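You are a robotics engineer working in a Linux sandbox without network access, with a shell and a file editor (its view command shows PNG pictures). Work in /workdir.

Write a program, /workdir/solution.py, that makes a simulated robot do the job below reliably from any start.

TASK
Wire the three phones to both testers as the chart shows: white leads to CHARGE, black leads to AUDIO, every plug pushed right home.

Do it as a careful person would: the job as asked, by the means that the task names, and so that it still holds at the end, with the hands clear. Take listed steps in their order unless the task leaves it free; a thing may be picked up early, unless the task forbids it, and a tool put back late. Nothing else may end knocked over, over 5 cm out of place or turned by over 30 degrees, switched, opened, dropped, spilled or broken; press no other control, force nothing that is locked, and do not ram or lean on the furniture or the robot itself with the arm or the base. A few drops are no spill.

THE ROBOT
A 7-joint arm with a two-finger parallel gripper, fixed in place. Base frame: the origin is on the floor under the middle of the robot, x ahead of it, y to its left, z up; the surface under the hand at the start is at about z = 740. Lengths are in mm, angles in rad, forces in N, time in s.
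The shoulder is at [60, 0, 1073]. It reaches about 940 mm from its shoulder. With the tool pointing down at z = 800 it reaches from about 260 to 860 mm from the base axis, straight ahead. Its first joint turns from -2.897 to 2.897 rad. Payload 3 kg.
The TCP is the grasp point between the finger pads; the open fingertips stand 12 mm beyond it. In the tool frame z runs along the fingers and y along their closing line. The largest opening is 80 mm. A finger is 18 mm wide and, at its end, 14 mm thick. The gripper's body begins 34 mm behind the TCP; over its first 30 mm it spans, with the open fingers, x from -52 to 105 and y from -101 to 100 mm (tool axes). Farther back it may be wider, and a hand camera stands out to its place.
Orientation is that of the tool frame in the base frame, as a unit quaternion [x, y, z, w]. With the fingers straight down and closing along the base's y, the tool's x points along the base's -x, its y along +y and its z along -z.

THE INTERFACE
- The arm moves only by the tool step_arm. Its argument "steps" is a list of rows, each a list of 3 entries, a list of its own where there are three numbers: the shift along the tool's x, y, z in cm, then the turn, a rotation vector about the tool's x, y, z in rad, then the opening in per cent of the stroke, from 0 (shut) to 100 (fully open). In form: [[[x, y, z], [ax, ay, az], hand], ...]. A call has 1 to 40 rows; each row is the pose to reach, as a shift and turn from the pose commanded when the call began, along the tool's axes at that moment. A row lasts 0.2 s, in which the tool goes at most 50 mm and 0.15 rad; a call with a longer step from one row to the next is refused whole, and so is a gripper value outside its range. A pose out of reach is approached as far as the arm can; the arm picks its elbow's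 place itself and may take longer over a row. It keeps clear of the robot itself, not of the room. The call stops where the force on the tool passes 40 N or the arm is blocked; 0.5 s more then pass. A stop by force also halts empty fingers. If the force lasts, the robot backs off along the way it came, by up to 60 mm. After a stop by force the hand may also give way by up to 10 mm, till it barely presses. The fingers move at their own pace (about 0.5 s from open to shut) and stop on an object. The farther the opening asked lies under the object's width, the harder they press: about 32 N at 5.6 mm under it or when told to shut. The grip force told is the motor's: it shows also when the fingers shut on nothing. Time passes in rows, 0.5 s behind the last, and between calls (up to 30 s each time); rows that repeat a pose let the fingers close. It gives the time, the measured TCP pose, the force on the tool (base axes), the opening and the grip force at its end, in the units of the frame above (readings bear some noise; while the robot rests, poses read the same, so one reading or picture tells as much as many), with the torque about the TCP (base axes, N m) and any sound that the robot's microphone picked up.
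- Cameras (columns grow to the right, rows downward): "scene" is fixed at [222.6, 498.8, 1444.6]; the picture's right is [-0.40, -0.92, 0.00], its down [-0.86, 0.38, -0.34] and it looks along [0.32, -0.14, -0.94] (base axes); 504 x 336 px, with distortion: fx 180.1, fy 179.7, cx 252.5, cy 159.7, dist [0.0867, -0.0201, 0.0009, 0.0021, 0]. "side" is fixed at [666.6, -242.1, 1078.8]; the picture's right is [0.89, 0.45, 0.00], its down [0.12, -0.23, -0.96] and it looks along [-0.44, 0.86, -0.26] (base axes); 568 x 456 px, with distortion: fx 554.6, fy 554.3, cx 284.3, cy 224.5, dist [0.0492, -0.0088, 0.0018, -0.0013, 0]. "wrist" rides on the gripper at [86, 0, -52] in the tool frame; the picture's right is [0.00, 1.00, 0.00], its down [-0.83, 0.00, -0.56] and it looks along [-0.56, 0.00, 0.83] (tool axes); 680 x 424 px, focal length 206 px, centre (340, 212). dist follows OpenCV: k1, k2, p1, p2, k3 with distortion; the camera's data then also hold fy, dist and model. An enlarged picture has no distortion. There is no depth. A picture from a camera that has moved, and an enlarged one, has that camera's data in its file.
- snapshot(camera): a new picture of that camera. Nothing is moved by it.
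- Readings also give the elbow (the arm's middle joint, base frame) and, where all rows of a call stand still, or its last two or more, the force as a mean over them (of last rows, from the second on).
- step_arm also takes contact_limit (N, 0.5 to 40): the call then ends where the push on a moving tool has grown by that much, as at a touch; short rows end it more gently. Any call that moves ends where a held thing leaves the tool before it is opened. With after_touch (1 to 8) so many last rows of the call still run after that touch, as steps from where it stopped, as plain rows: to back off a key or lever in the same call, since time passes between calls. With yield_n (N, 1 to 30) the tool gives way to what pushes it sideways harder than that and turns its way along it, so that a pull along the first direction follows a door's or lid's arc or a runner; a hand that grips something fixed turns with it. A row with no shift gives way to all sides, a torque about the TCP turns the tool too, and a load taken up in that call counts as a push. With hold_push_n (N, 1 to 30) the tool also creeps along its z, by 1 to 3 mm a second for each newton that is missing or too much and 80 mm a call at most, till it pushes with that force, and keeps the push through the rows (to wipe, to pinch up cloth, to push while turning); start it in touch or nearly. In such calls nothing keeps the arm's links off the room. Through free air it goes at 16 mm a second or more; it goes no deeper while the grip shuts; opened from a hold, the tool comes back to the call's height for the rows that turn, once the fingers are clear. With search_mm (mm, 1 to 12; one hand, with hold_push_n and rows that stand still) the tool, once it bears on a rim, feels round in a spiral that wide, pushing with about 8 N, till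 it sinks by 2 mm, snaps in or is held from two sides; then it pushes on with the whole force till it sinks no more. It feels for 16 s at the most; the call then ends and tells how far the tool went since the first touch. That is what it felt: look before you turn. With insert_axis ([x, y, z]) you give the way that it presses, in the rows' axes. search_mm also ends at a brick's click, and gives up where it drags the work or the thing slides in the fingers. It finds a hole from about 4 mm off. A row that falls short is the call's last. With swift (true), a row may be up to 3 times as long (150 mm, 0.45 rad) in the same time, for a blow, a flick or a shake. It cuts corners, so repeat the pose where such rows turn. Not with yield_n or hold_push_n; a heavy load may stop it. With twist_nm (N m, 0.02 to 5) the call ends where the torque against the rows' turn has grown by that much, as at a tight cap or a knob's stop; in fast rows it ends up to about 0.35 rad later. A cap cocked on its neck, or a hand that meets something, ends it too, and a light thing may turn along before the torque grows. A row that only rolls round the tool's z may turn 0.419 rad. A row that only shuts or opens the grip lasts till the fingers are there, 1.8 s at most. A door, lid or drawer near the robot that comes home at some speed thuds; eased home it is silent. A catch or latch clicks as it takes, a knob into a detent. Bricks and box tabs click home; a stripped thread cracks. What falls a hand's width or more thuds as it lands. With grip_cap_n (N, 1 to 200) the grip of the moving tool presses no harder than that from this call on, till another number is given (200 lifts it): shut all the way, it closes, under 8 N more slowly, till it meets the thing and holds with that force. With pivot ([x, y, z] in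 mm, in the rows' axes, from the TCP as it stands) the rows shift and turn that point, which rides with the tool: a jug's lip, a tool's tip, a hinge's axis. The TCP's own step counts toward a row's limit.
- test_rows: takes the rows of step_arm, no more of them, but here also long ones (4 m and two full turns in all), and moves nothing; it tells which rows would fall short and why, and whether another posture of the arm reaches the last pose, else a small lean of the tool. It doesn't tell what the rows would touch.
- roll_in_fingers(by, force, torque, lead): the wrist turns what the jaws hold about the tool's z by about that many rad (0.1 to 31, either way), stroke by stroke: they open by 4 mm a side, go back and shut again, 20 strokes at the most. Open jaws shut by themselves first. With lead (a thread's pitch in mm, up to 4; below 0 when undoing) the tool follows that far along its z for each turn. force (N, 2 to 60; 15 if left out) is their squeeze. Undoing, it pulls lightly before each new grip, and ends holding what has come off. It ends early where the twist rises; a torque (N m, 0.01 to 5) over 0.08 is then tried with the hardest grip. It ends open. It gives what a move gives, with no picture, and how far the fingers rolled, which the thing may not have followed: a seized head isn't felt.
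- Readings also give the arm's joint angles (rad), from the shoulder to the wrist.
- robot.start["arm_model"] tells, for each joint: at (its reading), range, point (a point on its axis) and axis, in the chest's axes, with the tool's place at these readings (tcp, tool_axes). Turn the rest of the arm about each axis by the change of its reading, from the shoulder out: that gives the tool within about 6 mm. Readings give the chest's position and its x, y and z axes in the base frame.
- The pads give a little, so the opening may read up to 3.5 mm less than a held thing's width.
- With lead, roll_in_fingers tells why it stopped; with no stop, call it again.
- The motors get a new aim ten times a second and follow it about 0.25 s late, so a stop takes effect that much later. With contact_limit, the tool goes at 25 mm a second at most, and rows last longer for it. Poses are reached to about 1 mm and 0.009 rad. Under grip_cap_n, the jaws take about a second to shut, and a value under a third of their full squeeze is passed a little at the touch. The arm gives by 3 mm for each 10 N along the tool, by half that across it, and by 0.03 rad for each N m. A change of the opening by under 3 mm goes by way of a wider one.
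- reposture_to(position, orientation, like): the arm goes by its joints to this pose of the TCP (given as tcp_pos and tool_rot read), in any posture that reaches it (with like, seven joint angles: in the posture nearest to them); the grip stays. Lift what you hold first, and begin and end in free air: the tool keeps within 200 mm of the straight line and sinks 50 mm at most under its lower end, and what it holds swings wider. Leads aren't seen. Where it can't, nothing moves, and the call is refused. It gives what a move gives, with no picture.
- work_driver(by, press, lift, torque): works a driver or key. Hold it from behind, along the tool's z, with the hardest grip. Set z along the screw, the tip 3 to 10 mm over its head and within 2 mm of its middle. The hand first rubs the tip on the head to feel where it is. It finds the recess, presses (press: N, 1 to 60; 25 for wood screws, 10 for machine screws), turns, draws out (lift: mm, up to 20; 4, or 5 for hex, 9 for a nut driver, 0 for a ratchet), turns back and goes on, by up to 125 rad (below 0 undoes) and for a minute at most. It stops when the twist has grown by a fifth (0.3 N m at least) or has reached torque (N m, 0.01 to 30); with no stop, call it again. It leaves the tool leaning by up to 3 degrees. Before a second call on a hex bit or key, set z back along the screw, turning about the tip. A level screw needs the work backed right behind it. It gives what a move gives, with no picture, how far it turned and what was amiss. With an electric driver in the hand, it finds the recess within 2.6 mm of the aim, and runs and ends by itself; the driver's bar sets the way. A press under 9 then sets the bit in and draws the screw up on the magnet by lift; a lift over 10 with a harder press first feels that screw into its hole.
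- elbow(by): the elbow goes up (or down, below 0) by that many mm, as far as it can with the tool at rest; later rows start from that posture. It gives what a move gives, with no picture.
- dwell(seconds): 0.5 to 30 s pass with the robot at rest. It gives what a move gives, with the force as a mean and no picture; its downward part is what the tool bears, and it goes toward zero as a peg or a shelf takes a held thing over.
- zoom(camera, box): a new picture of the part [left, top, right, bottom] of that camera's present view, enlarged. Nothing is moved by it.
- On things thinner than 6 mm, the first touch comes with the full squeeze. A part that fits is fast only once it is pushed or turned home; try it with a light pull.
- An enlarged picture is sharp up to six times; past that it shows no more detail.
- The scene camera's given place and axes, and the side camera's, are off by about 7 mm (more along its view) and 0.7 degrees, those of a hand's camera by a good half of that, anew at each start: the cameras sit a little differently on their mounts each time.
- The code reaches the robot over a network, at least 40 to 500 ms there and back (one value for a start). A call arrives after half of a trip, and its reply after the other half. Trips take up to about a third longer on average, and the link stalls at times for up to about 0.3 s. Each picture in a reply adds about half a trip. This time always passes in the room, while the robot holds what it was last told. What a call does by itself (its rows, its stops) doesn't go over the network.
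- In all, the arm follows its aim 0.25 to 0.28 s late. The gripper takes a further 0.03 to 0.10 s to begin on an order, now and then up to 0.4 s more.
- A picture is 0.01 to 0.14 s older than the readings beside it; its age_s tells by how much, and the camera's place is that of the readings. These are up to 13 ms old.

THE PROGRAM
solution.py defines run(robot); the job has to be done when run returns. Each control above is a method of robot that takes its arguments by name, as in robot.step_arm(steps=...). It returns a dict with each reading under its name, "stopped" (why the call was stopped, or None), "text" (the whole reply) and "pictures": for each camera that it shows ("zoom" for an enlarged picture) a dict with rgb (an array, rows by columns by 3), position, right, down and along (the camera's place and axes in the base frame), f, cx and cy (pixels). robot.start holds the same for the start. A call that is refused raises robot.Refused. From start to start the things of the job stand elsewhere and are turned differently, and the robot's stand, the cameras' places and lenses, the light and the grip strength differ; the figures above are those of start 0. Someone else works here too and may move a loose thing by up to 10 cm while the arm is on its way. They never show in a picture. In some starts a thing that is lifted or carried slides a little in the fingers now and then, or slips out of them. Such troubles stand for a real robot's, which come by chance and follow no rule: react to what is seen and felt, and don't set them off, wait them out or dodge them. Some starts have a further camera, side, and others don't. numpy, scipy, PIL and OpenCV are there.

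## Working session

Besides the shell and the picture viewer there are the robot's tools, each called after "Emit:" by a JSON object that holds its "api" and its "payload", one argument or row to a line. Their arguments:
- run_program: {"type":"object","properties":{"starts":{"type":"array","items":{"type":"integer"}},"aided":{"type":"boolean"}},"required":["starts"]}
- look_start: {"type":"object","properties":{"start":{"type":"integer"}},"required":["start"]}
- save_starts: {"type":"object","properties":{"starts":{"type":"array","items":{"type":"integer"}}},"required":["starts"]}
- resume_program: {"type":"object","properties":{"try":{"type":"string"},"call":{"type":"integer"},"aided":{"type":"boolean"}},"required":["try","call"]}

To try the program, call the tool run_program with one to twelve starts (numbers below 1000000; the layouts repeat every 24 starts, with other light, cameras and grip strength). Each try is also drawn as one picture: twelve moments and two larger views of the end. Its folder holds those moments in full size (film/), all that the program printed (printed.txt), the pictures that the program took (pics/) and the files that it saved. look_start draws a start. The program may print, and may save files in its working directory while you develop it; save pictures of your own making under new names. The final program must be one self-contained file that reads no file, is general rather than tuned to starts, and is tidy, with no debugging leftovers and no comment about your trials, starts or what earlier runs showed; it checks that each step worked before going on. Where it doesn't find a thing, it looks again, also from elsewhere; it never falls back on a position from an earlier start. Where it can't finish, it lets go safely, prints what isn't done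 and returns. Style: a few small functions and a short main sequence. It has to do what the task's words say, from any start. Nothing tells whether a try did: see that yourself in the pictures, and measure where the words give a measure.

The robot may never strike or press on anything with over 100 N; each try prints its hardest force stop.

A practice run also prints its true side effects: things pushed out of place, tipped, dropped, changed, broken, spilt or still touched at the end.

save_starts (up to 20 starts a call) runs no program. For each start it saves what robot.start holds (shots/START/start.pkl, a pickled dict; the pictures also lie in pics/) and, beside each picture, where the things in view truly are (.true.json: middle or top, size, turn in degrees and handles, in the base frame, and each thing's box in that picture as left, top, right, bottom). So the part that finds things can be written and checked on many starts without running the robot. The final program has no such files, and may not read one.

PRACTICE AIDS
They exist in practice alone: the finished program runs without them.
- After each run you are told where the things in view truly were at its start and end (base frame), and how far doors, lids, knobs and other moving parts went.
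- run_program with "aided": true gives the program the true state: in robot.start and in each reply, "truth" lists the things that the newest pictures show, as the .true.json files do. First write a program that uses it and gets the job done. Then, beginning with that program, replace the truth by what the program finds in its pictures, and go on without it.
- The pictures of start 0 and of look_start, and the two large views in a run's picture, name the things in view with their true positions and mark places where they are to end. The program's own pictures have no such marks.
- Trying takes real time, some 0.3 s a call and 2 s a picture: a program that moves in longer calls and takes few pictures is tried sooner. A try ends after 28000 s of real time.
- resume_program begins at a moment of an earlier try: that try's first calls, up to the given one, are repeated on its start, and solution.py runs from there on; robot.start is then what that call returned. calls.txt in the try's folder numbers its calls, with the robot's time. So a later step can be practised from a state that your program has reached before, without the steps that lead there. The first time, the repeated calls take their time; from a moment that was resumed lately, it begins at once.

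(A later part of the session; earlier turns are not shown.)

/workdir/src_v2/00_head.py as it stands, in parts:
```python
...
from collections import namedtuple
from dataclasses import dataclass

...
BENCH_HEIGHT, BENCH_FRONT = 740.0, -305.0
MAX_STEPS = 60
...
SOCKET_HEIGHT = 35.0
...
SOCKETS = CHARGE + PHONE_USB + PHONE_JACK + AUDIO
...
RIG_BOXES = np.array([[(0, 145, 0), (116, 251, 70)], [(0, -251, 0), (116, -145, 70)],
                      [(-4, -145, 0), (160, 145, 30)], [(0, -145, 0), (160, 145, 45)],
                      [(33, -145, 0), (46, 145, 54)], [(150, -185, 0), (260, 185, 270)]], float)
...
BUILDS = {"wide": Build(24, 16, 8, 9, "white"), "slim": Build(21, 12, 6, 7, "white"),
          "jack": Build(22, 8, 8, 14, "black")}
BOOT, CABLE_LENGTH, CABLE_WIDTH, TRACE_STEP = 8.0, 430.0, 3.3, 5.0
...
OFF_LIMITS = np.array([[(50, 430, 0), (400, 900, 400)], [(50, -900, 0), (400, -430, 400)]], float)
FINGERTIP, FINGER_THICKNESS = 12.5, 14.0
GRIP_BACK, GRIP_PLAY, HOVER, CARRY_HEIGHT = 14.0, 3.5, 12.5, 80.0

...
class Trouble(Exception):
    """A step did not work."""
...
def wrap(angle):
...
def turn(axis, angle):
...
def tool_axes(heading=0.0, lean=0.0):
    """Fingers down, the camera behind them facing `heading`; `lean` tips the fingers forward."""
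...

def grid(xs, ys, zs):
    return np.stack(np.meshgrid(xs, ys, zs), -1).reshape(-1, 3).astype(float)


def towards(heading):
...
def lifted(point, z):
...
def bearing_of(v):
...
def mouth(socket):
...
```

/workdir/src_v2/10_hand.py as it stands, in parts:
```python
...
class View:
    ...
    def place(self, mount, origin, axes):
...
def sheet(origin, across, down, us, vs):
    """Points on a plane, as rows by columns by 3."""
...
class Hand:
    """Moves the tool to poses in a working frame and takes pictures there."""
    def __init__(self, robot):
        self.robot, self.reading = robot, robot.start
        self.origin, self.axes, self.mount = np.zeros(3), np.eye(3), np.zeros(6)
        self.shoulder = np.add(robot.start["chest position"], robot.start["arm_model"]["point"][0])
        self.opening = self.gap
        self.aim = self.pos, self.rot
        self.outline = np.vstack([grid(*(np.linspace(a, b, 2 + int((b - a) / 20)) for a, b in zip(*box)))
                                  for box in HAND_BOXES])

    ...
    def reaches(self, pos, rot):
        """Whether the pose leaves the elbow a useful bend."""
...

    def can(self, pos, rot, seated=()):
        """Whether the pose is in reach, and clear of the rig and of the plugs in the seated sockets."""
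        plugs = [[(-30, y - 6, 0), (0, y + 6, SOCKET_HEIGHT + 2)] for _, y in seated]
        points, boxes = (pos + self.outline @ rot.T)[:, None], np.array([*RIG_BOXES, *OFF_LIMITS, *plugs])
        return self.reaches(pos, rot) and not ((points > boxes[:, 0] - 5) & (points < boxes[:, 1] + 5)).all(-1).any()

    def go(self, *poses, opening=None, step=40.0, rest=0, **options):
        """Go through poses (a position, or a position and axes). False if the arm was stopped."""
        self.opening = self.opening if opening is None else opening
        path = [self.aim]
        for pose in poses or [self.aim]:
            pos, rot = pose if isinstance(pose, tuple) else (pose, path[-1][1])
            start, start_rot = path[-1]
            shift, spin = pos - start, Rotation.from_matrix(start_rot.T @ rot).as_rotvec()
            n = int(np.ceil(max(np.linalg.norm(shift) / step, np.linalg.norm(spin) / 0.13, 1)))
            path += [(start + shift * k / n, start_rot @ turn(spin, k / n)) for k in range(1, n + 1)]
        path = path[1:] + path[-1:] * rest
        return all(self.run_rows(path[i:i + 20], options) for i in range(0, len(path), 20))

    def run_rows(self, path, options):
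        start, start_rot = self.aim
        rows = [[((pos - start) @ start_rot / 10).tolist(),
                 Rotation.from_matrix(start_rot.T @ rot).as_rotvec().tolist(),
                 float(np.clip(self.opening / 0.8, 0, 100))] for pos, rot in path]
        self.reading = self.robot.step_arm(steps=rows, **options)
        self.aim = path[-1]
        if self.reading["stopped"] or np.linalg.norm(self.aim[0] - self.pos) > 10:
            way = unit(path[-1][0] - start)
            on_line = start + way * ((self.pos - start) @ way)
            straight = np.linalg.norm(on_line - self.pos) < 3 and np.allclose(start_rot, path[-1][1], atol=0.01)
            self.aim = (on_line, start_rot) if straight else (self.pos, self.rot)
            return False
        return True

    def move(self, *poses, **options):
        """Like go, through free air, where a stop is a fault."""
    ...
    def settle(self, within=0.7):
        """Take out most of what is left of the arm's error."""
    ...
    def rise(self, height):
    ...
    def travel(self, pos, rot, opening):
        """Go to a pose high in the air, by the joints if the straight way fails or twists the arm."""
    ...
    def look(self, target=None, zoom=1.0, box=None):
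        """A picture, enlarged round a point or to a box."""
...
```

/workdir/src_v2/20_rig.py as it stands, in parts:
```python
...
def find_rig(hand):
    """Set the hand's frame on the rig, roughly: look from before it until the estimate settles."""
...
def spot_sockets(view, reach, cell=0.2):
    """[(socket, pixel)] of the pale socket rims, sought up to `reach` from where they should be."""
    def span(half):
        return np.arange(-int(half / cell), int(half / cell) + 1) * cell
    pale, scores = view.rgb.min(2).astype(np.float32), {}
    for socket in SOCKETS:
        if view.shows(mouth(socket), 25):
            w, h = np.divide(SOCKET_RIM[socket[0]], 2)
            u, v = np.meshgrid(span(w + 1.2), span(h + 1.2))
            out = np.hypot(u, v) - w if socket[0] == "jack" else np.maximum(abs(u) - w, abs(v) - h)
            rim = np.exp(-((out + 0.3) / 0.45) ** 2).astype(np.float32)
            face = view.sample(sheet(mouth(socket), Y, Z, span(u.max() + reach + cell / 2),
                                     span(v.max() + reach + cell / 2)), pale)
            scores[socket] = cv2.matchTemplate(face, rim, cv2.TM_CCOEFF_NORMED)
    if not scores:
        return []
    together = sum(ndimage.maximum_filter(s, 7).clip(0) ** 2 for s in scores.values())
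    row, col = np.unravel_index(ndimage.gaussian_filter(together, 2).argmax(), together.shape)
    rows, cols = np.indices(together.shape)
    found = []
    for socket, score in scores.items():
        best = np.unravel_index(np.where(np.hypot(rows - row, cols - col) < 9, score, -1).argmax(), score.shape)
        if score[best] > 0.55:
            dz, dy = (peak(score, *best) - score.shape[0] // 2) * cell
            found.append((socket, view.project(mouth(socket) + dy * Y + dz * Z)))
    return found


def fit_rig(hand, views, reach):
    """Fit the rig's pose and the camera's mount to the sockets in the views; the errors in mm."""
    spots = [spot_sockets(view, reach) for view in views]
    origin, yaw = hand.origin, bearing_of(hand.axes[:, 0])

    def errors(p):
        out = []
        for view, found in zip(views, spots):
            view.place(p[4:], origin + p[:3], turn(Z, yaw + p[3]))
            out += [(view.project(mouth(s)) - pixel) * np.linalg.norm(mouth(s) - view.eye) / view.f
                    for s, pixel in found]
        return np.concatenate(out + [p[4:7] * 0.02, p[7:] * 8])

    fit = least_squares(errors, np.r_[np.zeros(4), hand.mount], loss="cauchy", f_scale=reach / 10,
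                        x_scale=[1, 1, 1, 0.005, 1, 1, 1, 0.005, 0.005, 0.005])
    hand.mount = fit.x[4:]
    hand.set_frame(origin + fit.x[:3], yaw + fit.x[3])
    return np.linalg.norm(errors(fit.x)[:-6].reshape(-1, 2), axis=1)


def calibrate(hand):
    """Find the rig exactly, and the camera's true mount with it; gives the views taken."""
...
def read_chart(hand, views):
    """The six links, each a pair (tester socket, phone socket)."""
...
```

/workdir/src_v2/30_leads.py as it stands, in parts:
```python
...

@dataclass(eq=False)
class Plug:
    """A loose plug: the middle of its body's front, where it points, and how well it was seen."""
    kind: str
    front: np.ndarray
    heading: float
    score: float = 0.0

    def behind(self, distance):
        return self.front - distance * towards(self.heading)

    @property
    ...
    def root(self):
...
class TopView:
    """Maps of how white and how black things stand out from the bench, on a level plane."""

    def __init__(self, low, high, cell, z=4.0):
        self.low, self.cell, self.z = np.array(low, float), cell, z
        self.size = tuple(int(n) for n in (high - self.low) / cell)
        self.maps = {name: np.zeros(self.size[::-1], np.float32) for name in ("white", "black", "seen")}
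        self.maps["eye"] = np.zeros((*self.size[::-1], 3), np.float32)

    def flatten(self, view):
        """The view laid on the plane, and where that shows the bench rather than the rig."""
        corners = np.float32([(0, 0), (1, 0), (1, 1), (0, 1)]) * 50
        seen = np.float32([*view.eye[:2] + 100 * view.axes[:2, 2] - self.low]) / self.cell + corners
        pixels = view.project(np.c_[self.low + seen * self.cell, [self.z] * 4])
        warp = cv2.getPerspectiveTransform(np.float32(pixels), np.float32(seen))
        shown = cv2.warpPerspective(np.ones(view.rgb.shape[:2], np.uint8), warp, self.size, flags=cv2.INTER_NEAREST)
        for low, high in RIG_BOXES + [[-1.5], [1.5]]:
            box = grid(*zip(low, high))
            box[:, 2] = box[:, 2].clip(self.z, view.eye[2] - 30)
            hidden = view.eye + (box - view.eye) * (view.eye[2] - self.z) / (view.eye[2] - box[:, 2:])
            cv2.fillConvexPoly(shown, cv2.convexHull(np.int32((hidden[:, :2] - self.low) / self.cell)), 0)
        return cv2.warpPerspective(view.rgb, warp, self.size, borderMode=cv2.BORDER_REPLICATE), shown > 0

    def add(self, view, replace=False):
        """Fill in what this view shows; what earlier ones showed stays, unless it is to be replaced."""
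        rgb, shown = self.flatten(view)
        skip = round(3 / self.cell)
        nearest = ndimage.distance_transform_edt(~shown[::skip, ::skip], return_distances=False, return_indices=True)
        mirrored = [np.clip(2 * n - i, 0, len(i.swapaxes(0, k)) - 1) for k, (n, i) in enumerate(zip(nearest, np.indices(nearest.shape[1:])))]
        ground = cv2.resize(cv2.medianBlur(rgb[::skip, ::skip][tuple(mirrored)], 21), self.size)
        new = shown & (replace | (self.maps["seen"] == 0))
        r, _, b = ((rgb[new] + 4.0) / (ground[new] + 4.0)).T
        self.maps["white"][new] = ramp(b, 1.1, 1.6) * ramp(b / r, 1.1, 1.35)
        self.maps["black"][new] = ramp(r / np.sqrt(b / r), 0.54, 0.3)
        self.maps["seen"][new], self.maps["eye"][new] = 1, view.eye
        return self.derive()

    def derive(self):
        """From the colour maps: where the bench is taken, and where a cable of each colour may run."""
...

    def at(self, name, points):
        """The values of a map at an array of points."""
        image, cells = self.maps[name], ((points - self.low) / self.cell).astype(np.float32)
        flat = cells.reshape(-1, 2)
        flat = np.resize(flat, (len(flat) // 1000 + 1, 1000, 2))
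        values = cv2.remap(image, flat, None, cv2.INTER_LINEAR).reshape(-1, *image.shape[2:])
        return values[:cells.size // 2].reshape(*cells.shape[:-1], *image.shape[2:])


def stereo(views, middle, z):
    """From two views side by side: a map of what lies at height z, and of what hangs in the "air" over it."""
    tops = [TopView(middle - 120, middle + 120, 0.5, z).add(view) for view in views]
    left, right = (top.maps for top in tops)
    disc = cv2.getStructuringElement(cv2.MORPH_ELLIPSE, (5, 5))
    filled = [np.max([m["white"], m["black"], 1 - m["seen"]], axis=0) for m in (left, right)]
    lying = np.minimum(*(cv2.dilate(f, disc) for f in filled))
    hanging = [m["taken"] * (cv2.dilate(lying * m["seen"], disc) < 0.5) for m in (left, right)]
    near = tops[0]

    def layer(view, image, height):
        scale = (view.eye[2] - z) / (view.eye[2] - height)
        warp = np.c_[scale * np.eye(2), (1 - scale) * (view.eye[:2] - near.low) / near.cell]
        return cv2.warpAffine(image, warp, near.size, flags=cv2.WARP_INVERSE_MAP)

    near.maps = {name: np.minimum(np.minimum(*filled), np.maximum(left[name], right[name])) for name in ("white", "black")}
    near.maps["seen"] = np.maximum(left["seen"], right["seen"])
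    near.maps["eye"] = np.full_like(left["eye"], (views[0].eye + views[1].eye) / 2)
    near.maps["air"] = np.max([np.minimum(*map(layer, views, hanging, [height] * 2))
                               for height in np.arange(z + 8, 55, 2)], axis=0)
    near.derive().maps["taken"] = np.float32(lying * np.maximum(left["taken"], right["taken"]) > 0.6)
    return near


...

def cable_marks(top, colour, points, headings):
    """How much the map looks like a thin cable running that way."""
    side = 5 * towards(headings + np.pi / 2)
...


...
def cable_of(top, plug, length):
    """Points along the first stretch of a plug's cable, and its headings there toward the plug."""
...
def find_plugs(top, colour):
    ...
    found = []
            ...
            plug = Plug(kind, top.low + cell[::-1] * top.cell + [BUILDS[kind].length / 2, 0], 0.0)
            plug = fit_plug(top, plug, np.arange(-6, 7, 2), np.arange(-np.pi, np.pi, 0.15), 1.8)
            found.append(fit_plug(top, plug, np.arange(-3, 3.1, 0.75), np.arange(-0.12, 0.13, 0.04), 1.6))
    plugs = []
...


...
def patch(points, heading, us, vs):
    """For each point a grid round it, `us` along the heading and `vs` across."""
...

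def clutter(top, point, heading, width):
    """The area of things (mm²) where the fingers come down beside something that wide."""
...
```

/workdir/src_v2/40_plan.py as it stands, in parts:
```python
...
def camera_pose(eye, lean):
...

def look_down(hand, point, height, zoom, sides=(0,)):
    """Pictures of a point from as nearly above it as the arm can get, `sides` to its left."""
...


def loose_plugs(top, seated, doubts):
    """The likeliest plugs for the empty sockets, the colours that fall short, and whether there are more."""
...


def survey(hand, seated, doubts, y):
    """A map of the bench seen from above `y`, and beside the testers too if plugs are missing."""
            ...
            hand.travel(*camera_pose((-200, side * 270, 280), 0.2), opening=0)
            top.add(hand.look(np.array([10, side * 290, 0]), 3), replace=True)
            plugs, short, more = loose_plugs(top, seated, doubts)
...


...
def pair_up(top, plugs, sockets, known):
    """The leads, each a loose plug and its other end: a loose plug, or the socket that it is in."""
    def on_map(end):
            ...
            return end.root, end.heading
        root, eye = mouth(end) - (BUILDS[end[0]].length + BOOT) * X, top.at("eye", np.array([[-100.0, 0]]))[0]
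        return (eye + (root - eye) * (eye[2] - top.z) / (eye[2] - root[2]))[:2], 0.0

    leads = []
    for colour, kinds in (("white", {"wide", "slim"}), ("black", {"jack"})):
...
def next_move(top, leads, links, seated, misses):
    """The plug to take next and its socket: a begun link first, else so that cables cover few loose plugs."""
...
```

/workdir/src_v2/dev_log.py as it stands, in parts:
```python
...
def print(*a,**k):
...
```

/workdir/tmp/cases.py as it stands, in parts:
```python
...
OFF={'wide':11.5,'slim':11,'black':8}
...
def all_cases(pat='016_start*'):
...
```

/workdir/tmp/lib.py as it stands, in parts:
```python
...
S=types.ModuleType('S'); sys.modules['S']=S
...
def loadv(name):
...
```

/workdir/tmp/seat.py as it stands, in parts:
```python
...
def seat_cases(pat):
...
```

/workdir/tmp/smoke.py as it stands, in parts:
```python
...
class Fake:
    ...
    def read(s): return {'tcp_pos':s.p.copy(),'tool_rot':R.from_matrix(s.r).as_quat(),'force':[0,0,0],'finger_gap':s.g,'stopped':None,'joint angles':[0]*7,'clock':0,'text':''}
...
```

View /workdir/tmp/o.png

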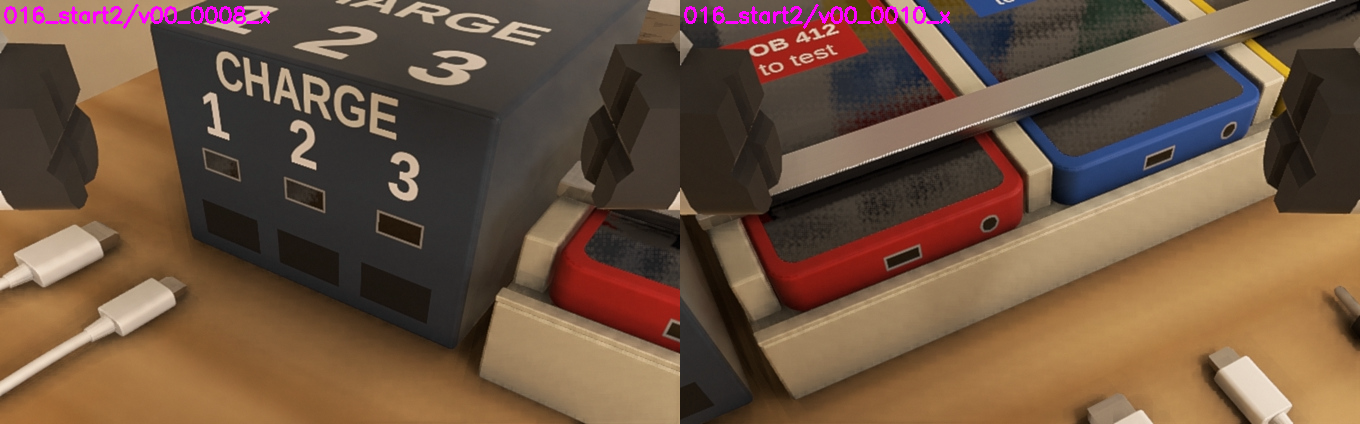

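```bash
cd /workdir && python3 - <<'EOF'
def sub(path, old, new):
    s=open(path).read(); assert s.count(old)==1,(path,old,s.count(old)); open(path,'w').write(s.replace(old,new))
def between(path, a, b, new):
    s=open(path).read(); i=s.index(a); j=s.index(b,i) if b else len(s); open(path,'w').write(s[:i]+new+s[j:])
H='src/00_head.py'
sub(H,"from dataclasses import dataclass","from dataclasses import dataclass, replace")
sub(H,"[(0, -145, 0), (160, 145, 45)]","[(0, -145, 0), (160, 145, 44)]")
sub(H,"14.0, 3.5, 12.5, 80.0","14.0, 3.5, 10.0, 72.0")
A='src/10_hand.py'
sub(A,"        self.opening = self.gap\n","        self.opening, self.heard = self.gap, set()\n")
between(A,"    def can(self","    def go(self",'''    def can(self, pos, rot, seated=()):
        """Whether the pose is in reach, and clear of the rig and of the plugs in the seated sockets."""
        plugs = [[(-30, y - 6, 0), (0, y + 6, SOCKET_HEIGHT + 5)] for _, y in seated]
        points, boxes = (pos + self.outline @ rot.T)[:, None], np.array([*RIG_BOXES, *OFF_LIMITS, *plugs])
        wrist_turn = bearing_of(-rot[:, 0]) - bearing_of(pos - self.shoulder)
        return (self.reaches(pos, rot) and abs(wrist_turn) < 2.65
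                and not ((points > boxes[:, 0] - 5) & (points < boxes[:, 1] + [5, 5, 2])).all(-1).any())

''')
sub(A,"        self.aim = path[-1]\n","""        self.heard.update(sound for sound in ("snap", "pop") if sound in self.reading["text"])
        self.aim = path[-1]
""")
R='src/20_rig.py'
sub(R,"[p[4:7] * 0.02, p[7:] * 8])","[p[4:7] * 0.02, p[7:] * 8, [0.3 * (origin[2] + p[2] - BENCH_HEIGHT)]])")
sub(R,"errors(fit.x)[:-6]","errors(fit.x)[:-7]")
L='src/30_leads.py'
between(L,"@dataclass(eq=False)","    def behind",'''@dataclass(eq=False)
class Plug:
    """A loose plug: its body's front, where it points, its middle's height, and how well it was seen."""
    kind: str
    front: np.ndarray
    heading: float
    z: float = 3.5
    pitch: float = 0.0
    score: float = 0.0

''')
sub(L,"def __init__(self, low, high, cell, z=4.0):","def __init__(self, low, high, cell, z=3.5):")
sub(L,"box[:, 2].clip(self.z, view.eye[2] - 30)","box[:, 2].clip(0, view.eye[2] - 30)")
sub(L,'''        self.maps["seen"][new], self.maps["eye"][new] = 1, view.eye
''','''        self.maps["eye"][new | (self.maps["seen"] == 0)] = view.eye
        self.maps["seen"][new] = 1
''')
sub(L,"def add(self, view, replace=False):","def add(self, view, afresh=False):")
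sub(L,"unless it is to be replaced.","unless it is to be drawn afresh.")
sub(L,"(replace | (self","(afresh | (self")
between(L,"def stereo(","def cable_marks",'''    def eye(self, point):
        """From where the map was seen at a point."""
        column, row = np.clip((point - self.low) / self.cell, 0, np.subtract(self.size, 1)).astype(int)
        return self.maps["eye"][row, column]

    def flat(self, points, eye):
        """Where points in space show on the map."""
        rays = points - eye
        return eye[:2] + rays[..., :2] * (self.z - eye[2]) / rays[..., 2:]

    def draw(self, name, points, width, value):
        cells = np.int32((np.asarray(points) - self.low) / self.cell)
        cv2.polylines(self.maps[name], [cells], False, value, int(width / self.cell))


def stereo(views, middle, z):
    """From two views side by side: a map of what lies at height z, and of what hangs in the "air" over it."""
    tops = [TopView(middle - 120, middle + 120, 0.5, z).add(view) for view in views]
    left, right = (top.maps for top in tops)
    disc = cv2.getStructuringElement(cv2.MORPH_ELLIPSE, (5, 5))
    filled = [np.max([m["white"], m["black"], 1 - m["seen"]], axis=0) for m in (left, right)]
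    lying = np.minimum(*(cv2.dilate(f, disc) for f in filled))
    hanging = [m["taken"] * (cv2.dilate(lying * m["seen"], disc) < 0.5) for m in (left, right)]
    near = tops[0]

    def layer(view, image, height):
        scale = (view.eye[2] - z) / (view.eye[2] - height)
        warp = np.c_[scale * np.eye(2), (1 - scale) * (view.eye[:2] - near.low) / near.cell]
        return cv2.warpAffine(image, warp, near.size, flags=cv2.WARP_INVERSE_MAP)

    near.maps = {name: np.minimum(np.minimum(*filled), np.maximum(left[name], right[name])) for name in ("white", "black")}
    near.maps["seen"] = np.maximum(left["seen"], right["seen"])
    near.maps["air"] = np.max([np.minimum(*map(layer, views, images, [height] * 2))
                               for images in ((hanging[0], right["taken"]), (left["taken"], hanging[1]))
                               for height in np.arange(z + 8, max(z + 20, 44), 2)], axis=0)
    near.derive().maps["taken"] = np.float32(lying * np.maximum(left["taken"], right["taken"]) > 0.6)
    return near


def plug_scores(top, kind, middles, headings, pitches, margin):
    """How well a plug's upper face fits at each pose: filled `margin` inside it, empty that far outside."""
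    build, eye = BUILDS[kind], top.eye(middles[0, :2])
    ahead, left = np.c_[towards(headings), pitches], np.c_[towards(headings + np.pi / 2), 0 * pitches]
    face = 0 if kind == "jack" else 0.4 * build.height

    def mean(us, vs, up=face):
        u, v = (a.reshape(-1, 1, 1) for a in np.meshgrid(us, vs))
        return top.at(build.colour, top.flat(middles + up * Z + u * ahead + v * left, eye)).mean(0)

    def outside(us, vs):
        return np.minimum(mean(us, vs), mean(us, vs, face - 0.7 * build.height))

    end, half, both = build.length / 2, build.width / 2, np.array([-1, 1])
    along, across = np.linspace(3 - end, end - 3, 6), (half - 1.5) * both
    body = mean(along, [margin - half, 0, half - margin])
    sides = (outside(along, [-half - margin]) + outside(along, [half + margin])) / 2
    nose = mean([end - margin], [*across, 0]) - outside([end + margin, end + 3.5], (half - 0.5) * both)
    tail = mean([margin - end], across) - outside([-end - margin, -end - 5], max(half - 1.5, 4.2) * both)
    stub = mean(-end - np.array([2, 6, 10, 14, 18]), [0], 0)
    beyond = mean(end + build.tip + np.array([2, 5, 8]), 1.5 * both)
    return np.sqrt(stub) * body * (0.45 * (body - sides) + 0.3 * nose + 0.25 * tail - 0.2 * beyond).clip(0)


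def fit_plug(tops, plug, margin, shifts, turns, rises=(0,), pitches=(0,), eye=None):
    """The best pose on a grid of changes; rises go along the line of sight from `eye`."""
    half, middle = BUILDS[plug.kind].length / 2, lifted(plug.behind(BUILDS[plug.kind].length / 2), plug.z)
    sight = Z if eye is None else (eye - middle) / (eye[2] - plug.z)
    dx, dy, dh, dz, dp = (a.ravel() for a in np.meshgrid(shifts, shifts, turns, rises, pitches))
    middles = middle + np.c_[dx, dy, 0 * dz] + dz[:, None] * sight
    headings, pitches = plug.heading + dh, plug.pitch + dp
    scores = np.mean([plug_scores(top, plug.kind, middles, headings, pitches, margin) for top in tops], axis=0)
    k = scores.argmax()
    front = middles[k, :2] + half * towards(headings[k])
    return Plug(plug.kind, front, wrap(headings[k]), middles[k, 2], pitches[k], scores[k])


''')
sub(L,'''image.shape[2:])


    def eye''','''image.shape[2:])

    def eye''')
between(L,"    def at(self","    def eye",'''    def at(self, name, points):
        """The values of a map at an array of points."""
        cells = ((points - self.low) / self.cell).astype(np.float32)
        rows = np.resize(cells, (cells.size // 2000 + 1, 1000, 2))
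        return cv2.remap(self.maps[name], rows, None, cv2.INTER_LINEAR).ravel()[:cells.size // 2].reshape(cells.shape[:-1])

''')
sub(L,"fit_plug(top, plug, np.arange(-6, 7, 2), np.arange(-np.pi, np.pi, 0.15), 1.8)","fit_plug([top], plug, 1.8, span(6, 2), span(np.pi, 0.15))")
sub(L,"fit_plug(top, plug, np.arange(-3, 3.1, 0.75), np.arange(-0.12, 0.13, 0.04), 1.6)","fit_plug([top], plug, 1.4, span(3, 0.75), span(0.12, 0.04))")
between(L,"def clutter(",None,'''def clutter(top, point, heading, width, name="taken"):
    """The area of things (mm²) where the fingers come down beside something that wide."""
    across = width / 2 + np.arange(2.5, GRIP_PLAY + FINGER_THICKNESS + 1)
    return top.at(name, patch(point, heading, span(10, 1), np.r_[across, -across])).sum()


''')
sub(H,"def grid(",'''def span(half, step):
    """Even steps from about -half through 0 to half."""
    return step * np.arange(-round(half / step), round(half / step) + 1)


def grid(''')
between(R,"    def span(half):","    pale, scores","")
sub(R,"np.meshgrid(span(w + 1.2), span(h + 1.2))","np.meshgrid(span(w + 1.2, cell), span(h + 1.2, cell))")
sub(R,"""span(u.max() + reach + cell / 2),
                                     span(v.max() + reach + cell / 2)), pale)""","span(u.max() + reach, cell), span(v.max() + reach, cell)), pale)")
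P='src/40_plan.py'
between(P,"def look_down(","def loose_plugs",'''def look_down(hand, point, height, zoom, sides=(0,), upright=0.0):
    """Pictures of a point from as nearly above it as the arm can get, `sides` to its left."""
    for slope in (0, 0.15, 0.3, 0.45, 0.7, 1.1):
        lean = min(np.arctan(slope) - upright, 0.3)
        poses = [camera_pose(point + [-slope * height, side, height], lean) for side in sides]
        if all(hand.can(*pose) for pose in poses):
            break
    views = []
    for pose in poses:
        hand.travel(*pose, opening=0)
        views.append(hand.look(point, zoom))
    return views


''')
sub(P,"replace=True","afresh=True")
between(P,"        root, eye = mouth(end)","    leads = []",'''        root = mouth(end) - (BUILDS[end[0]].length + BOOT) * X
        return top.flat(root, top.eye(root[:2])), 0.0

''')
EOF
cat > src/50_work.py <<'EOF'
# ---------------------------------------------------------------- handling

# A way to take hold: the hand's pose, the width between the fingers, the way in from the side, the
# range of the opening once they are shut, how the plug lies then, and whether it can go in so.
Hold = namedtuple("Hold", "pos rot width entry gaps plug square")


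def grip_pose(point, heading, lean=0.0, level=0.0):
    """The pose that has the fingers' ends at a level, on either side of a point."""
    rot = tool_axes(heading, lean)
    return lifted(point, level + 3.5 + 7 * abs(lean)) - (FINGERTIP - 3.5) * rot[:, 2], rot


def socket_lean(hand, socket):
    """The least lean with which the hand reaches a socket."""
    return next((lean for lean in (0, 0.1, 0.2) if hand.reaches(*grip_pose((-GRIP_BACK, socket[1]), 0, lean, 32))), 0.3)


def exact_plug(views, seen, eye):
    """The exact pose and kind of a plug that was seen from `eye`."""
    tops = [TopView(seen.front - 100, seen.front + 100, 0.5).add(view) for view in views]
    between, fits = (views[0].eye + views[1].eye) / 2, []
    for kind in (k for k, build in BUILDS.items() if build.colour == BUILDS[seen.kind].colour):
        fit = fit_plug(tops, replace(seen, kind=kind), 1.6, span(6, 1.5), span(0.18, 0.06), range(0, 36, 5), eye=eye)
        fits.append(fit_plug(tops, fit, 0.9, span(1.5, 0.5), span(0.06, 0.03), span(3, 1.5), span(0.3, 0.15), between))
    best = max(fits, key=lambda fit: fit.score)
    fine = fit_plug(tops, best, 0.4, span(0.6, 0.3), span(0.03, 0.015), span(1.4, 0.7), span(0.16, 0.04), between)
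    return replace(fine, score=best.score, pitch=fine.pitch * (abs(fine.pitch) > 0.13))


def look_closer(hand, top, seen):
    """The plug as a close look shows it, and a map round it at the height where it lies."""
    views = look_down(hand, lifted(seen.behind(45), seen.z), 200, 2.2, (50, -50), 0.27)
    plug = exact_plug(views, seen, top.eye(seen.front))
    return plug, stereo(views, plug.behind(45), plug.z)


def grip_spots(near, plug):
    """[(cost, point, heading, thickness)] on a plug and its cable; all else goes on the map as "other"."""
    build = BUILDS[plug.kind]
    cable, headings = cable_of(near, plug, 120)
    count = (np.minimum.accumulate(ndimage.maximum_filter1d(near.at(build.colour, cable), 3)) > 0.3).sum()
    near.maps["other"] = near.maps["taken"].copy()
    near.draw("other", [plug.behind(-4), plug.behind(build.length)], build.width + 4, 0)
    near.draw("other", [plug.behind(-build.tip), plug.root, *cable[:min(count, 8)]], 8, 0)
    return [(0, plug.grip, plug.heading, build.width), (20, plug.behind(4), plug.heading, build.width),
            *((18 + k / 2, cable[k], headings[k], CABLE_WIDTH) for k in range(1, count - 1, 2))]


def ways_in(near, point, heading):
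    """[(cost, offset)] of places near a hold where the shut fingers come down, and the plug up, clear of cables."""
    offsets = grid(span(52, 4), span(52, 4), [0])
    fingers = patch(point + offsets[:, :2], heading, span(12, 2), span(FINGER_THICKNESS + 4, 2))
    nose = patch(point + offsets[:, :2], heading, np.arange(14, 29, 2), span(8, 2))
    costs = (near.at("air", fingers).sum(1) + 0.4 * near.at("air", nose).sum(1)).clip(0, 30)
    costs += 0.2 * near.at("other", fingers).sum(1).clip(0, 25) + 0.15 * np.linalg.norm(offsets, axis=1)
    return [(costs[k], offsets[k]) for k in costs.argsort()]


def holds(hand, near, plug, socket, seated):
    """(cost, hold) for each way to take hold that the hand has room for. Shutting turns a thing square."""
    lying = plug.z - BUILDS[plug.kind].height / 2 < 2.5
    for cost, point, along, thickness in grip_spots(near, plug):
        thin, square = thickness == CABLE_WIDTH, cost == 0 and plug.z < 12
        level = (0 if thin else 1) if lying else plug.z - 3.5
        for skew, square in itertools.product(span(1.05 if thin else 0.6, 0.15), {square, False}):
            heading = along + skew if square else wrap(2 * (along + skew)) / 2
            width = thickness / np.cos(skew) + 18 * np.tan(abs(skew))
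            leans = [lean + square * plug.pitch for lean in (0, 0.1, 0.2, 0.3) if lean >= square * socket_lean(hand, socket)]
            poses = (grip_pose(point, heading, lean, level) for lean in leans if abs(lean) < 0.4)
            pose = next((pose for pose in poses if hand.can(*pose, seated)), None)
            if pose and point[0] > BENCH_FRONT:
                front = point + turn(Z, skew)[:2, :2] @ (plug.front - point)
                held = replace(plug, front=front, heading=wrap(plug.heading + skew))
                gaps = (0.8, 4.6) if thin else (thickness - 2.7, thickness + 0.3 if square else width + 1.5)
                crowd = clutter(near, point, heading, width, "taken" if thin else "other")
                yield (cost + 14 * (cost == 0 and not square) + 12 * abs(skew) + min(0.7 * crowd, 40 + 0.1 * crowd),
                       Hold(*pose, width, None, gaps, held, square))


def best_hold(hand, near, plug, socket, seated, misses):
    """The best way to take hold: of the plug so that it can go in, else of it or its cable, to move it."""
    least, best = np.inf, None
    for cost, hold in sorted(holds(hand, near, plug, socket, seated), key=lambda option: option[0]):
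        cost += 12 * sum(np.linalg.norm(hold.pos - miss.pos) < 8 and np.allclose(hold.rot, miss.rot, atol=0.7)
                         and miss.square == hold.square for miss in misses)
        if cost < least:
            effort, entry = next((way for way in ways_in(near, hold.pos[:2], bearing_of(-hold.rot[:, 0]))
                                  if hand.can(hold.pos + way[1] + HOVER * Z, hold.rot, seated)), (np.inf, None))
            if cost + effort < least:
                least, best = cost + effort, hold._replace(entry=entry)
    if best is None:
        raise Trouble("the plug cannot be reached")
    return best


def lower(hand, pos, past=0.0):
    """Come down gently to a point, or a little past it; how far above it the hand ends."""
    heights = [h for h in (8, 5, 3, 1.8, 0.8, 0, -0.6, -1.2) if -past <= h < hand.aim[0][2] - pos[2]]
    hand.go(*(pos + h * Z for h in heights), step=4.5, contact_limit=3)
    return hand.pos[2] - pos[2]


def pinch(hand, hold):
    """Take the hold. The fingers come in shut, so that no other cable gets between them."""
    over = hold.pos + HOVER * Z
    hand.move((lifted(over + hold.entry, 90), hold.rot), lifted(over + hold.entry, 65), opening=0)
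    hand.move(over + hold.entry, over + hold.entry, over, step=8, contact_limit=8)
    hand.move(opening=hold.width + 2 * GRIP_PLAY, rest=2)
    hand.settle(1.0)
    if lower(hand, hold.pos, 1.2 * (hold.gaps[0] < 1)) > 3.5:
        raise Trouble("the fingers came down on something")
    hand.go(hand.aim[0] + 0.3 * Z * hand.force[2].clip(0, 6))
    hand.go(opening=0, rest=4)
    if not hold.gaps[0] < hand.gap < hold.gaps[1]:
        raise Trouble(f"the fingers shut to {hand.gap} mm")


def let_go(hand):
    """Open a little and draw the fingers straight up; if a cable pulls, open wide and move off it."""
    if hand.opening == 0:
        hand.go(opening=hand.gap + 4.3, rest=2)
    hand.go(hand.aim[0] + 16 * Z, step=8)
    for aside in (0, 15, -15):
        start = lifted(hand.aim[0], min(hand.aim[0][2], 55)) + aside * hand.aim[1][:, 1] if aside else hand.aim[0]
        hand.go(start, opening=70 if aside else 35, step=10)
        if start[2] >= 100 or hand.go(lifted(start, 100), step=10, contact_limit=6):
            return


def carry(hand, hold, pos, rot):
    """Draw the held lead out the way the fingers came in, and take it over the cables to a pose."""
    over = hand.aim[0] + HOVER * Z
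    out = over + hold.entry if hold else over
    start_rot, high = hand.aim[1], lifted(out, CARRY_HEIGHT)
    clear = high + min(-45 - high[0], 0) * X
    if not hand.go(over, out, high, clear, (lifted(pos, CARRY_HEIGHT), rot), pos, step=20, contact_limit=8):
        if hand.gap > 0.8:
            here = hand.aim[0]
            hand.go((lifted(clear, here[2]), start_rot) if here[2] > 65 else here, lifted(out, here[2]), step=20)
            lower(hand, out - 5 * Z)
        raise Trouble("the lead is caught, or has slipped out")


def set_aside(hand, top, hold, plug, seated):
    """Bring the held lead to where its plug can be gripped squarely, and put it down."""
    (pos, rot), width, pivot = hand.aim, BUILDS[plug.kind].width, plug.behind(190)
    floor, places = FINGERTIP + 5 + 7 * np.hypot(*rot[:2, 2]), []
    for grip in grid(np.arange(-255, -59, 15), plug.grip[1] + span(150, 15), [0])[:, :2]:
        shift, ahead = np.linalg.norm(grip - plug.grip), bearing_of(grip - pivot)
        spin = turn(Z, np.clip(wrap(ahead - plug.heading), *np.array([-2.2, 2.2]) - bearing_of(-rot[:, 0])))
        end = lifted(grip + (spin @ (pos - lifted(plug.grip, 0)))[:2], floor)
        if shift > 25 and abs(grip[1]) < 320 and end[0] > BENCH_FRONT and hand.can(end, spin @ rot, seated):
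            square = hand.can(*grip_pose(grip + [12, 0], ahead, 0.1), seated)
            crowd = (clutter(top, grip, ahead, width + 10) + clutter(top, grip, ahead, width - 20)
                     + clutter(top, end[:2], ahead, 0) / 2)
            places.append((shift + abs(np.linalg.norm(grip - pivot) - 176) + 25 * abs(ahead) + 300 * (not square)
                           + min(crowd, 200), end, spin @ rot))
    if not places:
        raise Trouble("there is no room for the plug")
    _, end, end_rot = min(places, key=lambda place: place[0])
    carry(hand, hold, end + 8 * Z, end_rot)
    lower(hand, end)


def push(hand, distance, force=16.0):
    """Push toward the rig until something stops the hand firmly, and ease off."""
    hand.go(hand.aim[0] + distance * X, step=1.5, contact_limit=max(force + min(hand.force[0], 0), 3))
    hand.go(hand.aim[0] + 0.2 * min(hand.force[0] + 3, 0) * X)


def insert(hand, socket, front):
    """Push the held plug in till it snaps; `front` is its body's front in the tool frame. True if it went in."""
    def standing_out():
        return -(hand.pos + hand.rot @ front)[0]

    tip = BUILDS[socket[0]].tip
    hand.heard.discard("snap")
    hand.go(hand.aim[0] + (standing_out() + 6) * X, step=2, contact_limit=5)
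    for force in (16, 20, 24):
        if force > 16 or standing_out() > tip - 1.5:
            hand.go(hand.aim[0] - 1 * X)
            hand.go(rest=3, hold_push_n=10, search_mm=4 + (force - 16) / 4, insert_axis=(X @ hand.aim[1]).tolist())
            hand.aim = hand.pos, hand.aim[1]
        push(hand, max(standing_out(), 0) + 9, force)
        if "snap" in hand.heard:
            return True
    return standing_out() < tip - 4


def plug_in(hand, top, hold, socket, seated):
    """Carry the held plug to its socket and push it home; if it will not go in, put it down."""
    plug, build, gap = hold.plug, BUILDS[hold.plug.kind], hand.gap
    height = plug.z if plug.z - build.height / 2 > 1.5 else build.height / 2
    front = (lifted(plug.front, height + plug.pitch * build.length / 2) - hand.pos) @ hand.rot * [1, 0, 1]
    rot = turn(Y, plug.pitch) @ turn(Z, -plug.heading) @ hold.rot
    ready = mouth(socket) - (build.tip + 6) * X - rot @ front
    carry(hand, hold, ready + [-25, 0, 18], rot)
    hand.move(ready - 8 * X, step=12, rest=2)
    hand.move(ready, rest=2)
    hand.settle()
    if abs(hand.gap - gap) > 1.5:
        raise Trouble("the plug slipped out")
    if not insert(hand, socket, front):
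        hand.move(ready - 15 * X, step=4)
        set_aside(hand, top, None, Plug(plug.kind, (hand.aim[0] + rot @ front)[:2], 0.0), seated)
        raise Trouble("the plug did not go in")


def gap_in_view(view, socket):
    """How far the plug in a socket stands out from home, or None if there is no plug."""
    build = BUILDS[socket[0]]
    top = TopView((-100, socket[1] - 50), (0, socket[1] + 50), 0.25, SOCKET_HEIGHT).add(view)
    xs = np.arange(-build.length - 22, -12, 0.25)
    xs = xs[top.at("seen", np.c_[xs, 0 * xs + socket[1]]) == 1]
    widths = 0.25 * top.at(build.colour, sheet(socket[1] * Y, X, Y, xs, span(build.width / 2 + 1, 0.25))[..., :2]).sum(0)
    rear = -build.length - 0.2 * build.height * (-build.length - view.eye[0]) / (view.eye[2] - SOCKET_HEIGHT)
    gaps = np.arange(-1.5, build.tip + 1, 0.1)
    models = np.interp(xs + gaps[:, None] - rear, [-BOOT - 0.3, -BOOT + 0.3, -0.4, 0.4], [CABLE_WIDTH, 4.4, 5.6, build.width])
    errors = ((models - widths) ** 2).clip(0, build.width ** 2 / 4).sum(1)
    gap = gaps[errors.argmin()]
    body, boot = widths[xs > rear - gap + 0.5], widths[abs(xs - rear + gap + 5) < 3]
    return gap if len(body) and len(boot) and np.median(body) > 0.7 * build.width and np.median(boot) > 2 else None


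def seat_gap(hand, socket):
    return gap_in_view(look_down(hand, mouth(socket) - 30 * X, 200, 4.5)[0], socket)


def push_again(hand, socket, gap):
    """Grip a plug that stands out of its socket by its boot, and push it home."""
    lean = socket_lean(hand, socket)
    pos, rot = grip_pose((-gap - BUILDS[socket[0]].length - 11 - 8 * lean, socket[1]), 0, lean, SOCKET_HEIGHT - 4)
    hand.move((pos + 60 * Z, rot), pos + 12 * Z, opening=14, rest=2)
    hand.settle()
    if lower(hand, pos) < 3:
        hand.go(opening=0, rest=4)
        push(hand, gap + 9)
    let_go(hand)


def is_home(hand, socket):
    """Look whether the socket has a plug, and push that home if it stands out."""
    gap = seat_gap(hand, socket)
    for allowed in (0.9, 1.3, 1.3):
        if gap is not None and gap > allowed:
            push_again(hand, socket, gap)
            gap = seat_gap(hand, socket)
    return gap is not None


EOF
cat > src/60_main.py <<'EOF'
# ---------------------------------------------------------------- the job

class Job:
    """What is known so far: the filled sockets, which ends belong together, and what did not work."""

    def __init__(self, hand, links):
        self.hand, self.links = hand, links
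        self.seated, self.tried = set(), set()
        self.leads, self.doubts, self.misses, self.idle = [], [], [], 0

    def check_sockets(self):
        """Look at every socket that has had a plug; True if all twelve are filled."""
        self.hand.heard.discard("pop")
        self.seated = {socket for socket in SOCKETS if socket in self.tried and is_home(self.hand, socket)}
        return len(self.seated) == len(SOCKETS)

    def choose(self):
        """Look over the bench: its map, the plug to take next and the socket for it."""
        self.idle += 1
        if self.idle % 4 == 0:
            self.doubts = []
        top, plugs, more = survey(self.hand, self.seated, self.doubts, (90, 0, -90)[self.idle % 3])
        if more or self.idle % 4 == 3 or "pop" in self.hand.heard:
            self.check_sockets()
            plugs = loose_plugs(top, self.seated, self.doubts)[0]
        begun = [s for link in self.links for s in link if self.seated.intersection(link) == {s}]
        self.leads = pair_up(top, plugs, begun, self.leads)
        return top, *next_move(top, self.leads, self.links, self.seated, self.misses)

    def step(self):
        """Put one plug in, or move one to where it can be gripped."""
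        hand = self.hand
        top, seen, socket = self.choose()
        plug, near = look_closer(hand, top, seen)
        if plug.kind != seen.kind or plug.score < 0.42:
            self.doubts.append((seen, plug))
            raise Trouble("the plug is not where it was")
        hold = best_hold(hand, near, plug, socket, self.seated, self.misses)
        self.idle = 0
        self.misses.append(hold)
        pinch(hand, hold)
        if not hold.square:
            set_aside(hand, top, hold, hold.plug, self.seated)
            return let_go(hand)
        self.tried.add(socket)
        plug_in(hand, top, hold, socket, self.seated)
        self.leads = [tuple(socket if end is seen else end for end in lead) for lead in self.leads]
        let_go(hand)
        if "snap" in hand.heard or is_home(hand, socket):
            self.seated.add(socket)
            self.misses.pop()

    def wire(self):
        for _ in range(MAX_STEPS):
            try:
                if len(self.seated) == len(SOCKETS) and self.check_sockets():
                    return
                self.step()
            except (Trouble, self.hand.robot.Refused) as trouble:
                print("Trying again:", trouble)
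                let_go(self.hand)
        raise Trouble(f"these sockets are still empty: {[s for s in SOCKETS if s not in self.seated]}")


def run(robot):
    hand = Hand(robot)
    try:
        find_rig(hand)
        Job(hand, read_chart(hand, calibrate(hand))).wire()
        print("All twelve plugs are home.")
    except (Trouble, robot.Refused) as trouble:
        print("Not done:", trouble)
    hand.rise(200)
EOF
cat > tmp/exact.py <<'EOF'
import sys; sys.path.insert(0,'/workdir/tmp')
from cases import *
from collections import defaultdict
C=all_cases(sys.argv[1]); E=defaultdict(list); t0=time.time(); nt=[]
for name,plug,views,t in C:
    p=S.exact_plug(views,plug,np.array([-200,0,305.]))
    if t is None: nt.append(f'{name[9:]}:{p.score:.2f}@{p.z:.0f}'+(f'p{np.degrees(p.pitch):.0f}' if p.pitch else '')); continue
    k,f,hd,tz,tilt=t; flip=abs(S.wrap(p.heading-hd))>2
    if flip: f=f-2*OFF[{'jack':'black'}.get(k,k)]*S.towards(hd); hd=hd+np.pi
    F=p.front; tp=(tilt-90)*(-1 if flip else 1)
    e=[(F-f)@S.towards(hd),(F-f)@S.towards(hd+np.pi/2),np.degrees(S.wrap(p.heading-hd)),p.z-tz,np.degrees(p.pitch),p.score]
    if p.kind!=k or max(map(abs,e[:2]))>1.8 or abs(e[2])>4 or p.score<0.6 or p.pitch or abs(tp)>5: print(name,k,p.kind,np.array(e),'z',round(tz,1),'tilt',tp)
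    else: E[k].append(e)
for k,e in E.items(): print(k,len(e),'mean',np.mean(e,0),'sd',np.std(e,0))
print(*nt); print((time.time()-t0)/len(C))
EOF
python3 tmp/exact.py '016_start*'
```

```text
016_start12:18 wide wide [-0.8   1.05  3.   -0.06 -0.    1.  ] z 6.6 tilt 14
016_start12:19 wide wide [-0.47  1.17  3.   -0.76 -0.    1.  ] z 6.6 tilt 14
016_start12:20 wide wide [-0.4   1.1   3.   -0.26 -0.    1.  ] z 6.6 tilt 14
016_start12:21 wide wide [-0.21  0.81  3.28 -1.46 -0.    1.  ] z 6.6 tilt 14
016_start12:22 wide wide [-0.65  1.02  3.86 -0.76 -0.    1.  ] z 6.6 tilt 14
016_start3:7 jack jack [ -1.02  -0.62 -13.28  -0.62   0.     0.5 ] z 4.1 tilt 0
016_start3:11 jack jack [-20.68  -0.9  -34.15  -0.62   0.     0.29] z 4.1 tilt 0
016_start3:16 wide wide [ 0.39  0.2   1.72 -0.12 -0.    0.99] z 5.1 tilt -8
016_start4:21 slim slim [ 0.27  1.04  1.31 -1.73 -0.    1.  ] z 5.9 tilt -13
016_start4:22 slim slim [ 0.37  1.25  0.45 -0.63 -0.    0.99] z 4.9 tilt -8
016_start6:22 wide wide [-0.86  0.55  0.12  1.86 -8.59  0.89] z 3.7 tilt -4
016_start9:10 slim slim [-0.1   0.19 -0.84  0.24  0.    1.  ] z 4.8 tilt -9
016_start9:19 wide wide [-0.32 -0.36 -2.26 -1.76  0.    0.69] z 8.8 tilt 8
wide 85 mean [-0.05 -0.13  0.11 -0.65  0.    0.95] sd [0.66 0.52 0.68 0.76 0.   0.08]
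jack 51 mean [-0.02  0.23  0.14  0.78  0.    0.88] sd [0.61 0.47 0.54 0.97 0.   0.1 ]
slim 38 mean [ 0.09 -0.2   0.1  -0.3   0.    0.99] sd [0.62 0.47 0.67 0.96 0.   0.04]
1:7:0.74@5 1:14:0.72@8 1:15:0.70@6 10:13:0.81@5 10:14:0.75@4 10:15:0.75@5p9 12:5:0.98@4 2:9:0.98@4 2:10:0.97@5 3:3:0.75@4 3:4:0.65@6 3:10:0.51@5 3:12:0.42@10 3:14:0.52@2 4:6:0.90@5 4:7:0.93@5 5:12:0.98@4 5:20:0.45@10 6:3:0.98@4 6:4:0.67@7 6:5:0.71@6 6:6:0.90@6 6:9:0.24@34p17 6:10:0.41@5 6:11:0.44@4 6:12:0.40@6 6:13:0.42@6 6:14:0.18@6p-26 6:15:0.33@8 6:16:0.47@9 7:14:0.96@4 7:15:0.95@5 7:16:0.99@4 7:17:0.54@10p13 7:18:0.84@8p-11 7:19:0.80@7p-9 7:20:0.73@6 7:21:0.80@6 7:22:0.76@8p-9 8:16:0.67@1p-9 8:21:0.96@4 9:3:0.94@4 9:4:0.58@6 9:5:0.89@4 9:6:0.72@4 9:7:0.96@4
0.6980072500368044
```

```bash
cd /workdir && cat > tmp/t2.py <<'EOF'
import sys; sys.path.insert(0,'/workdir/tmp')
from seat import *
from collections import defaultdict
E=defaultdict(list)
for f,socket,got,t in seat_cases(sys.argv[1]):
    v=loadv(f); g=S.gap_in_view(v,socket); slope=round((-30-v.eye[0])/(v.eye[2]-35)/0.15)*0.15
    if g is None or g>0.9 or (t and (t[0][0]<-0.5 or t[1]<30)): print(f[14:],socket,got,g and round(g,1),t,round(slope,2))
    else: E[socket[0],round(slope,2)].append(g)
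for k in sorted(E): print(k,len(E[k]),np.round([np.mean(E[k]),np.std(E[k]),min(E[k]),max(E[k])],2))
EOF
python3 tmp/t2.py '016_start*'
```

```text
016_start1/v04_0121_seat.pkl ('wide', 166.0) 2.0 2.2 (array([ -1.3, 166. ]), 34.9) 0.3
016_start12/v17_0436_seat.pkl ('wide', 230.0) None None None 0.45
016_start12/v17_0438_seat.pkl ('wide', 166.0) 1.5 1.8 (array([ -1.1, 166. ]), 34.6) 0.45
016_start3/v15_0415_seat.pkl ('wide', 198.0) 4.2 4.8 (array([ -4.8, 196.8]), 37.1) 0.45
016_start4/v19_0480_seat.pkl ('wide', 230.0) 0.9 1.2 (array([ -0.7, 230.8]), 34.9) 0.3
016_start5/v02_0066_seat.pkl ('wide', 166.0) 0.6 0.9 (array([  0.8, 165.8]), 34.4) 0.45
016_start5/v05_0136_seat.pkl ('wide', 166.0) 0.6 0.9 (array([  0.8, 165.8]), 34.4) 0.45
016_start5/v06_0172_seat.pkl ('wide', 166.0) 0.7 1.0 (array([  0.8, 165.8]), 34.4) 0.45
016_start5/v13_0374_seat.pkl ('wide', 166.0) 0.7 1.0 (array([  0.8, 165.8]), 34.4) 0.45
016_start5/v15_0416_seat.pkl ('wide', 166.0) 0.7 1.0 (array([  0.8, 165.8]), 34.4) 0.45
016_start5/v19_0500_seat.pkl ('wide', 166.0) 0.6 0.9 (array([  0.8, 165.8]), 34.4) 0.45
016_start5/v21_0552_seat.pkl ('wide', 166.0) 0.6 0.9 (array([  0.8, 165.8]), 34.4) 0.45
016_start6/v22_0473_seat.pkl ('wide', 230.0) None None None 0.45
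016_start6/v22_0481_seat.pkl ('jack', 62.0) None None None 0.3
016_start6/v22_0485_seat.pkl ('jack', -198.0) None None None 0.3
016_start7/v03_0104_seat.pkl ('wide', 198.0) -0.4 -0.3 (array([ -0.6, 197.9]), 34.7) 0.0
016_start7/v05_0164_seat.pkl ('wide', 166.0) -0.1 -0.1 (array([ -0.7, 165.4]), 34.7) 0.0
016_start9/v14_0329_seat.pkl ('jack', 62.0) None None None 0.0
016_start9/v14_0337_seat.pkl ('jack', -198.0) None None None 0.0
016_start9/v15_0387_seat.pkl ('wide', 166.0) -2.0 None (array([  1.1, 166.3]), 34.8) 0.3
('jack', 0.0) 93 [-1.33  0.24 -1.5  -0.6 ]
('jack', 0.15) 2 [-1.5  0.  -1.5 -1.5]
('jack', 0.3) 85 [-1.31  0.21 -1.5  -0.6 ]
('slim', 0.0) 35 [-0.39  0.3  -1.    0.2 ]
('slim', 0.15) 4 [-0.17  0.2  -0.5   0.  ]
('slim', 0.3) 42 [-0.29  0.26 -0.8   0.6 ]
('wide', 0.0) 10 [-0.42  0.22 -0.7   0.  ]
('wide', 0.3) 20 [ 0.08  0.23 -0.2   0.7 ]
('wide', 0.45) 19 [0.44 0.23 0.   0.8 ]
```

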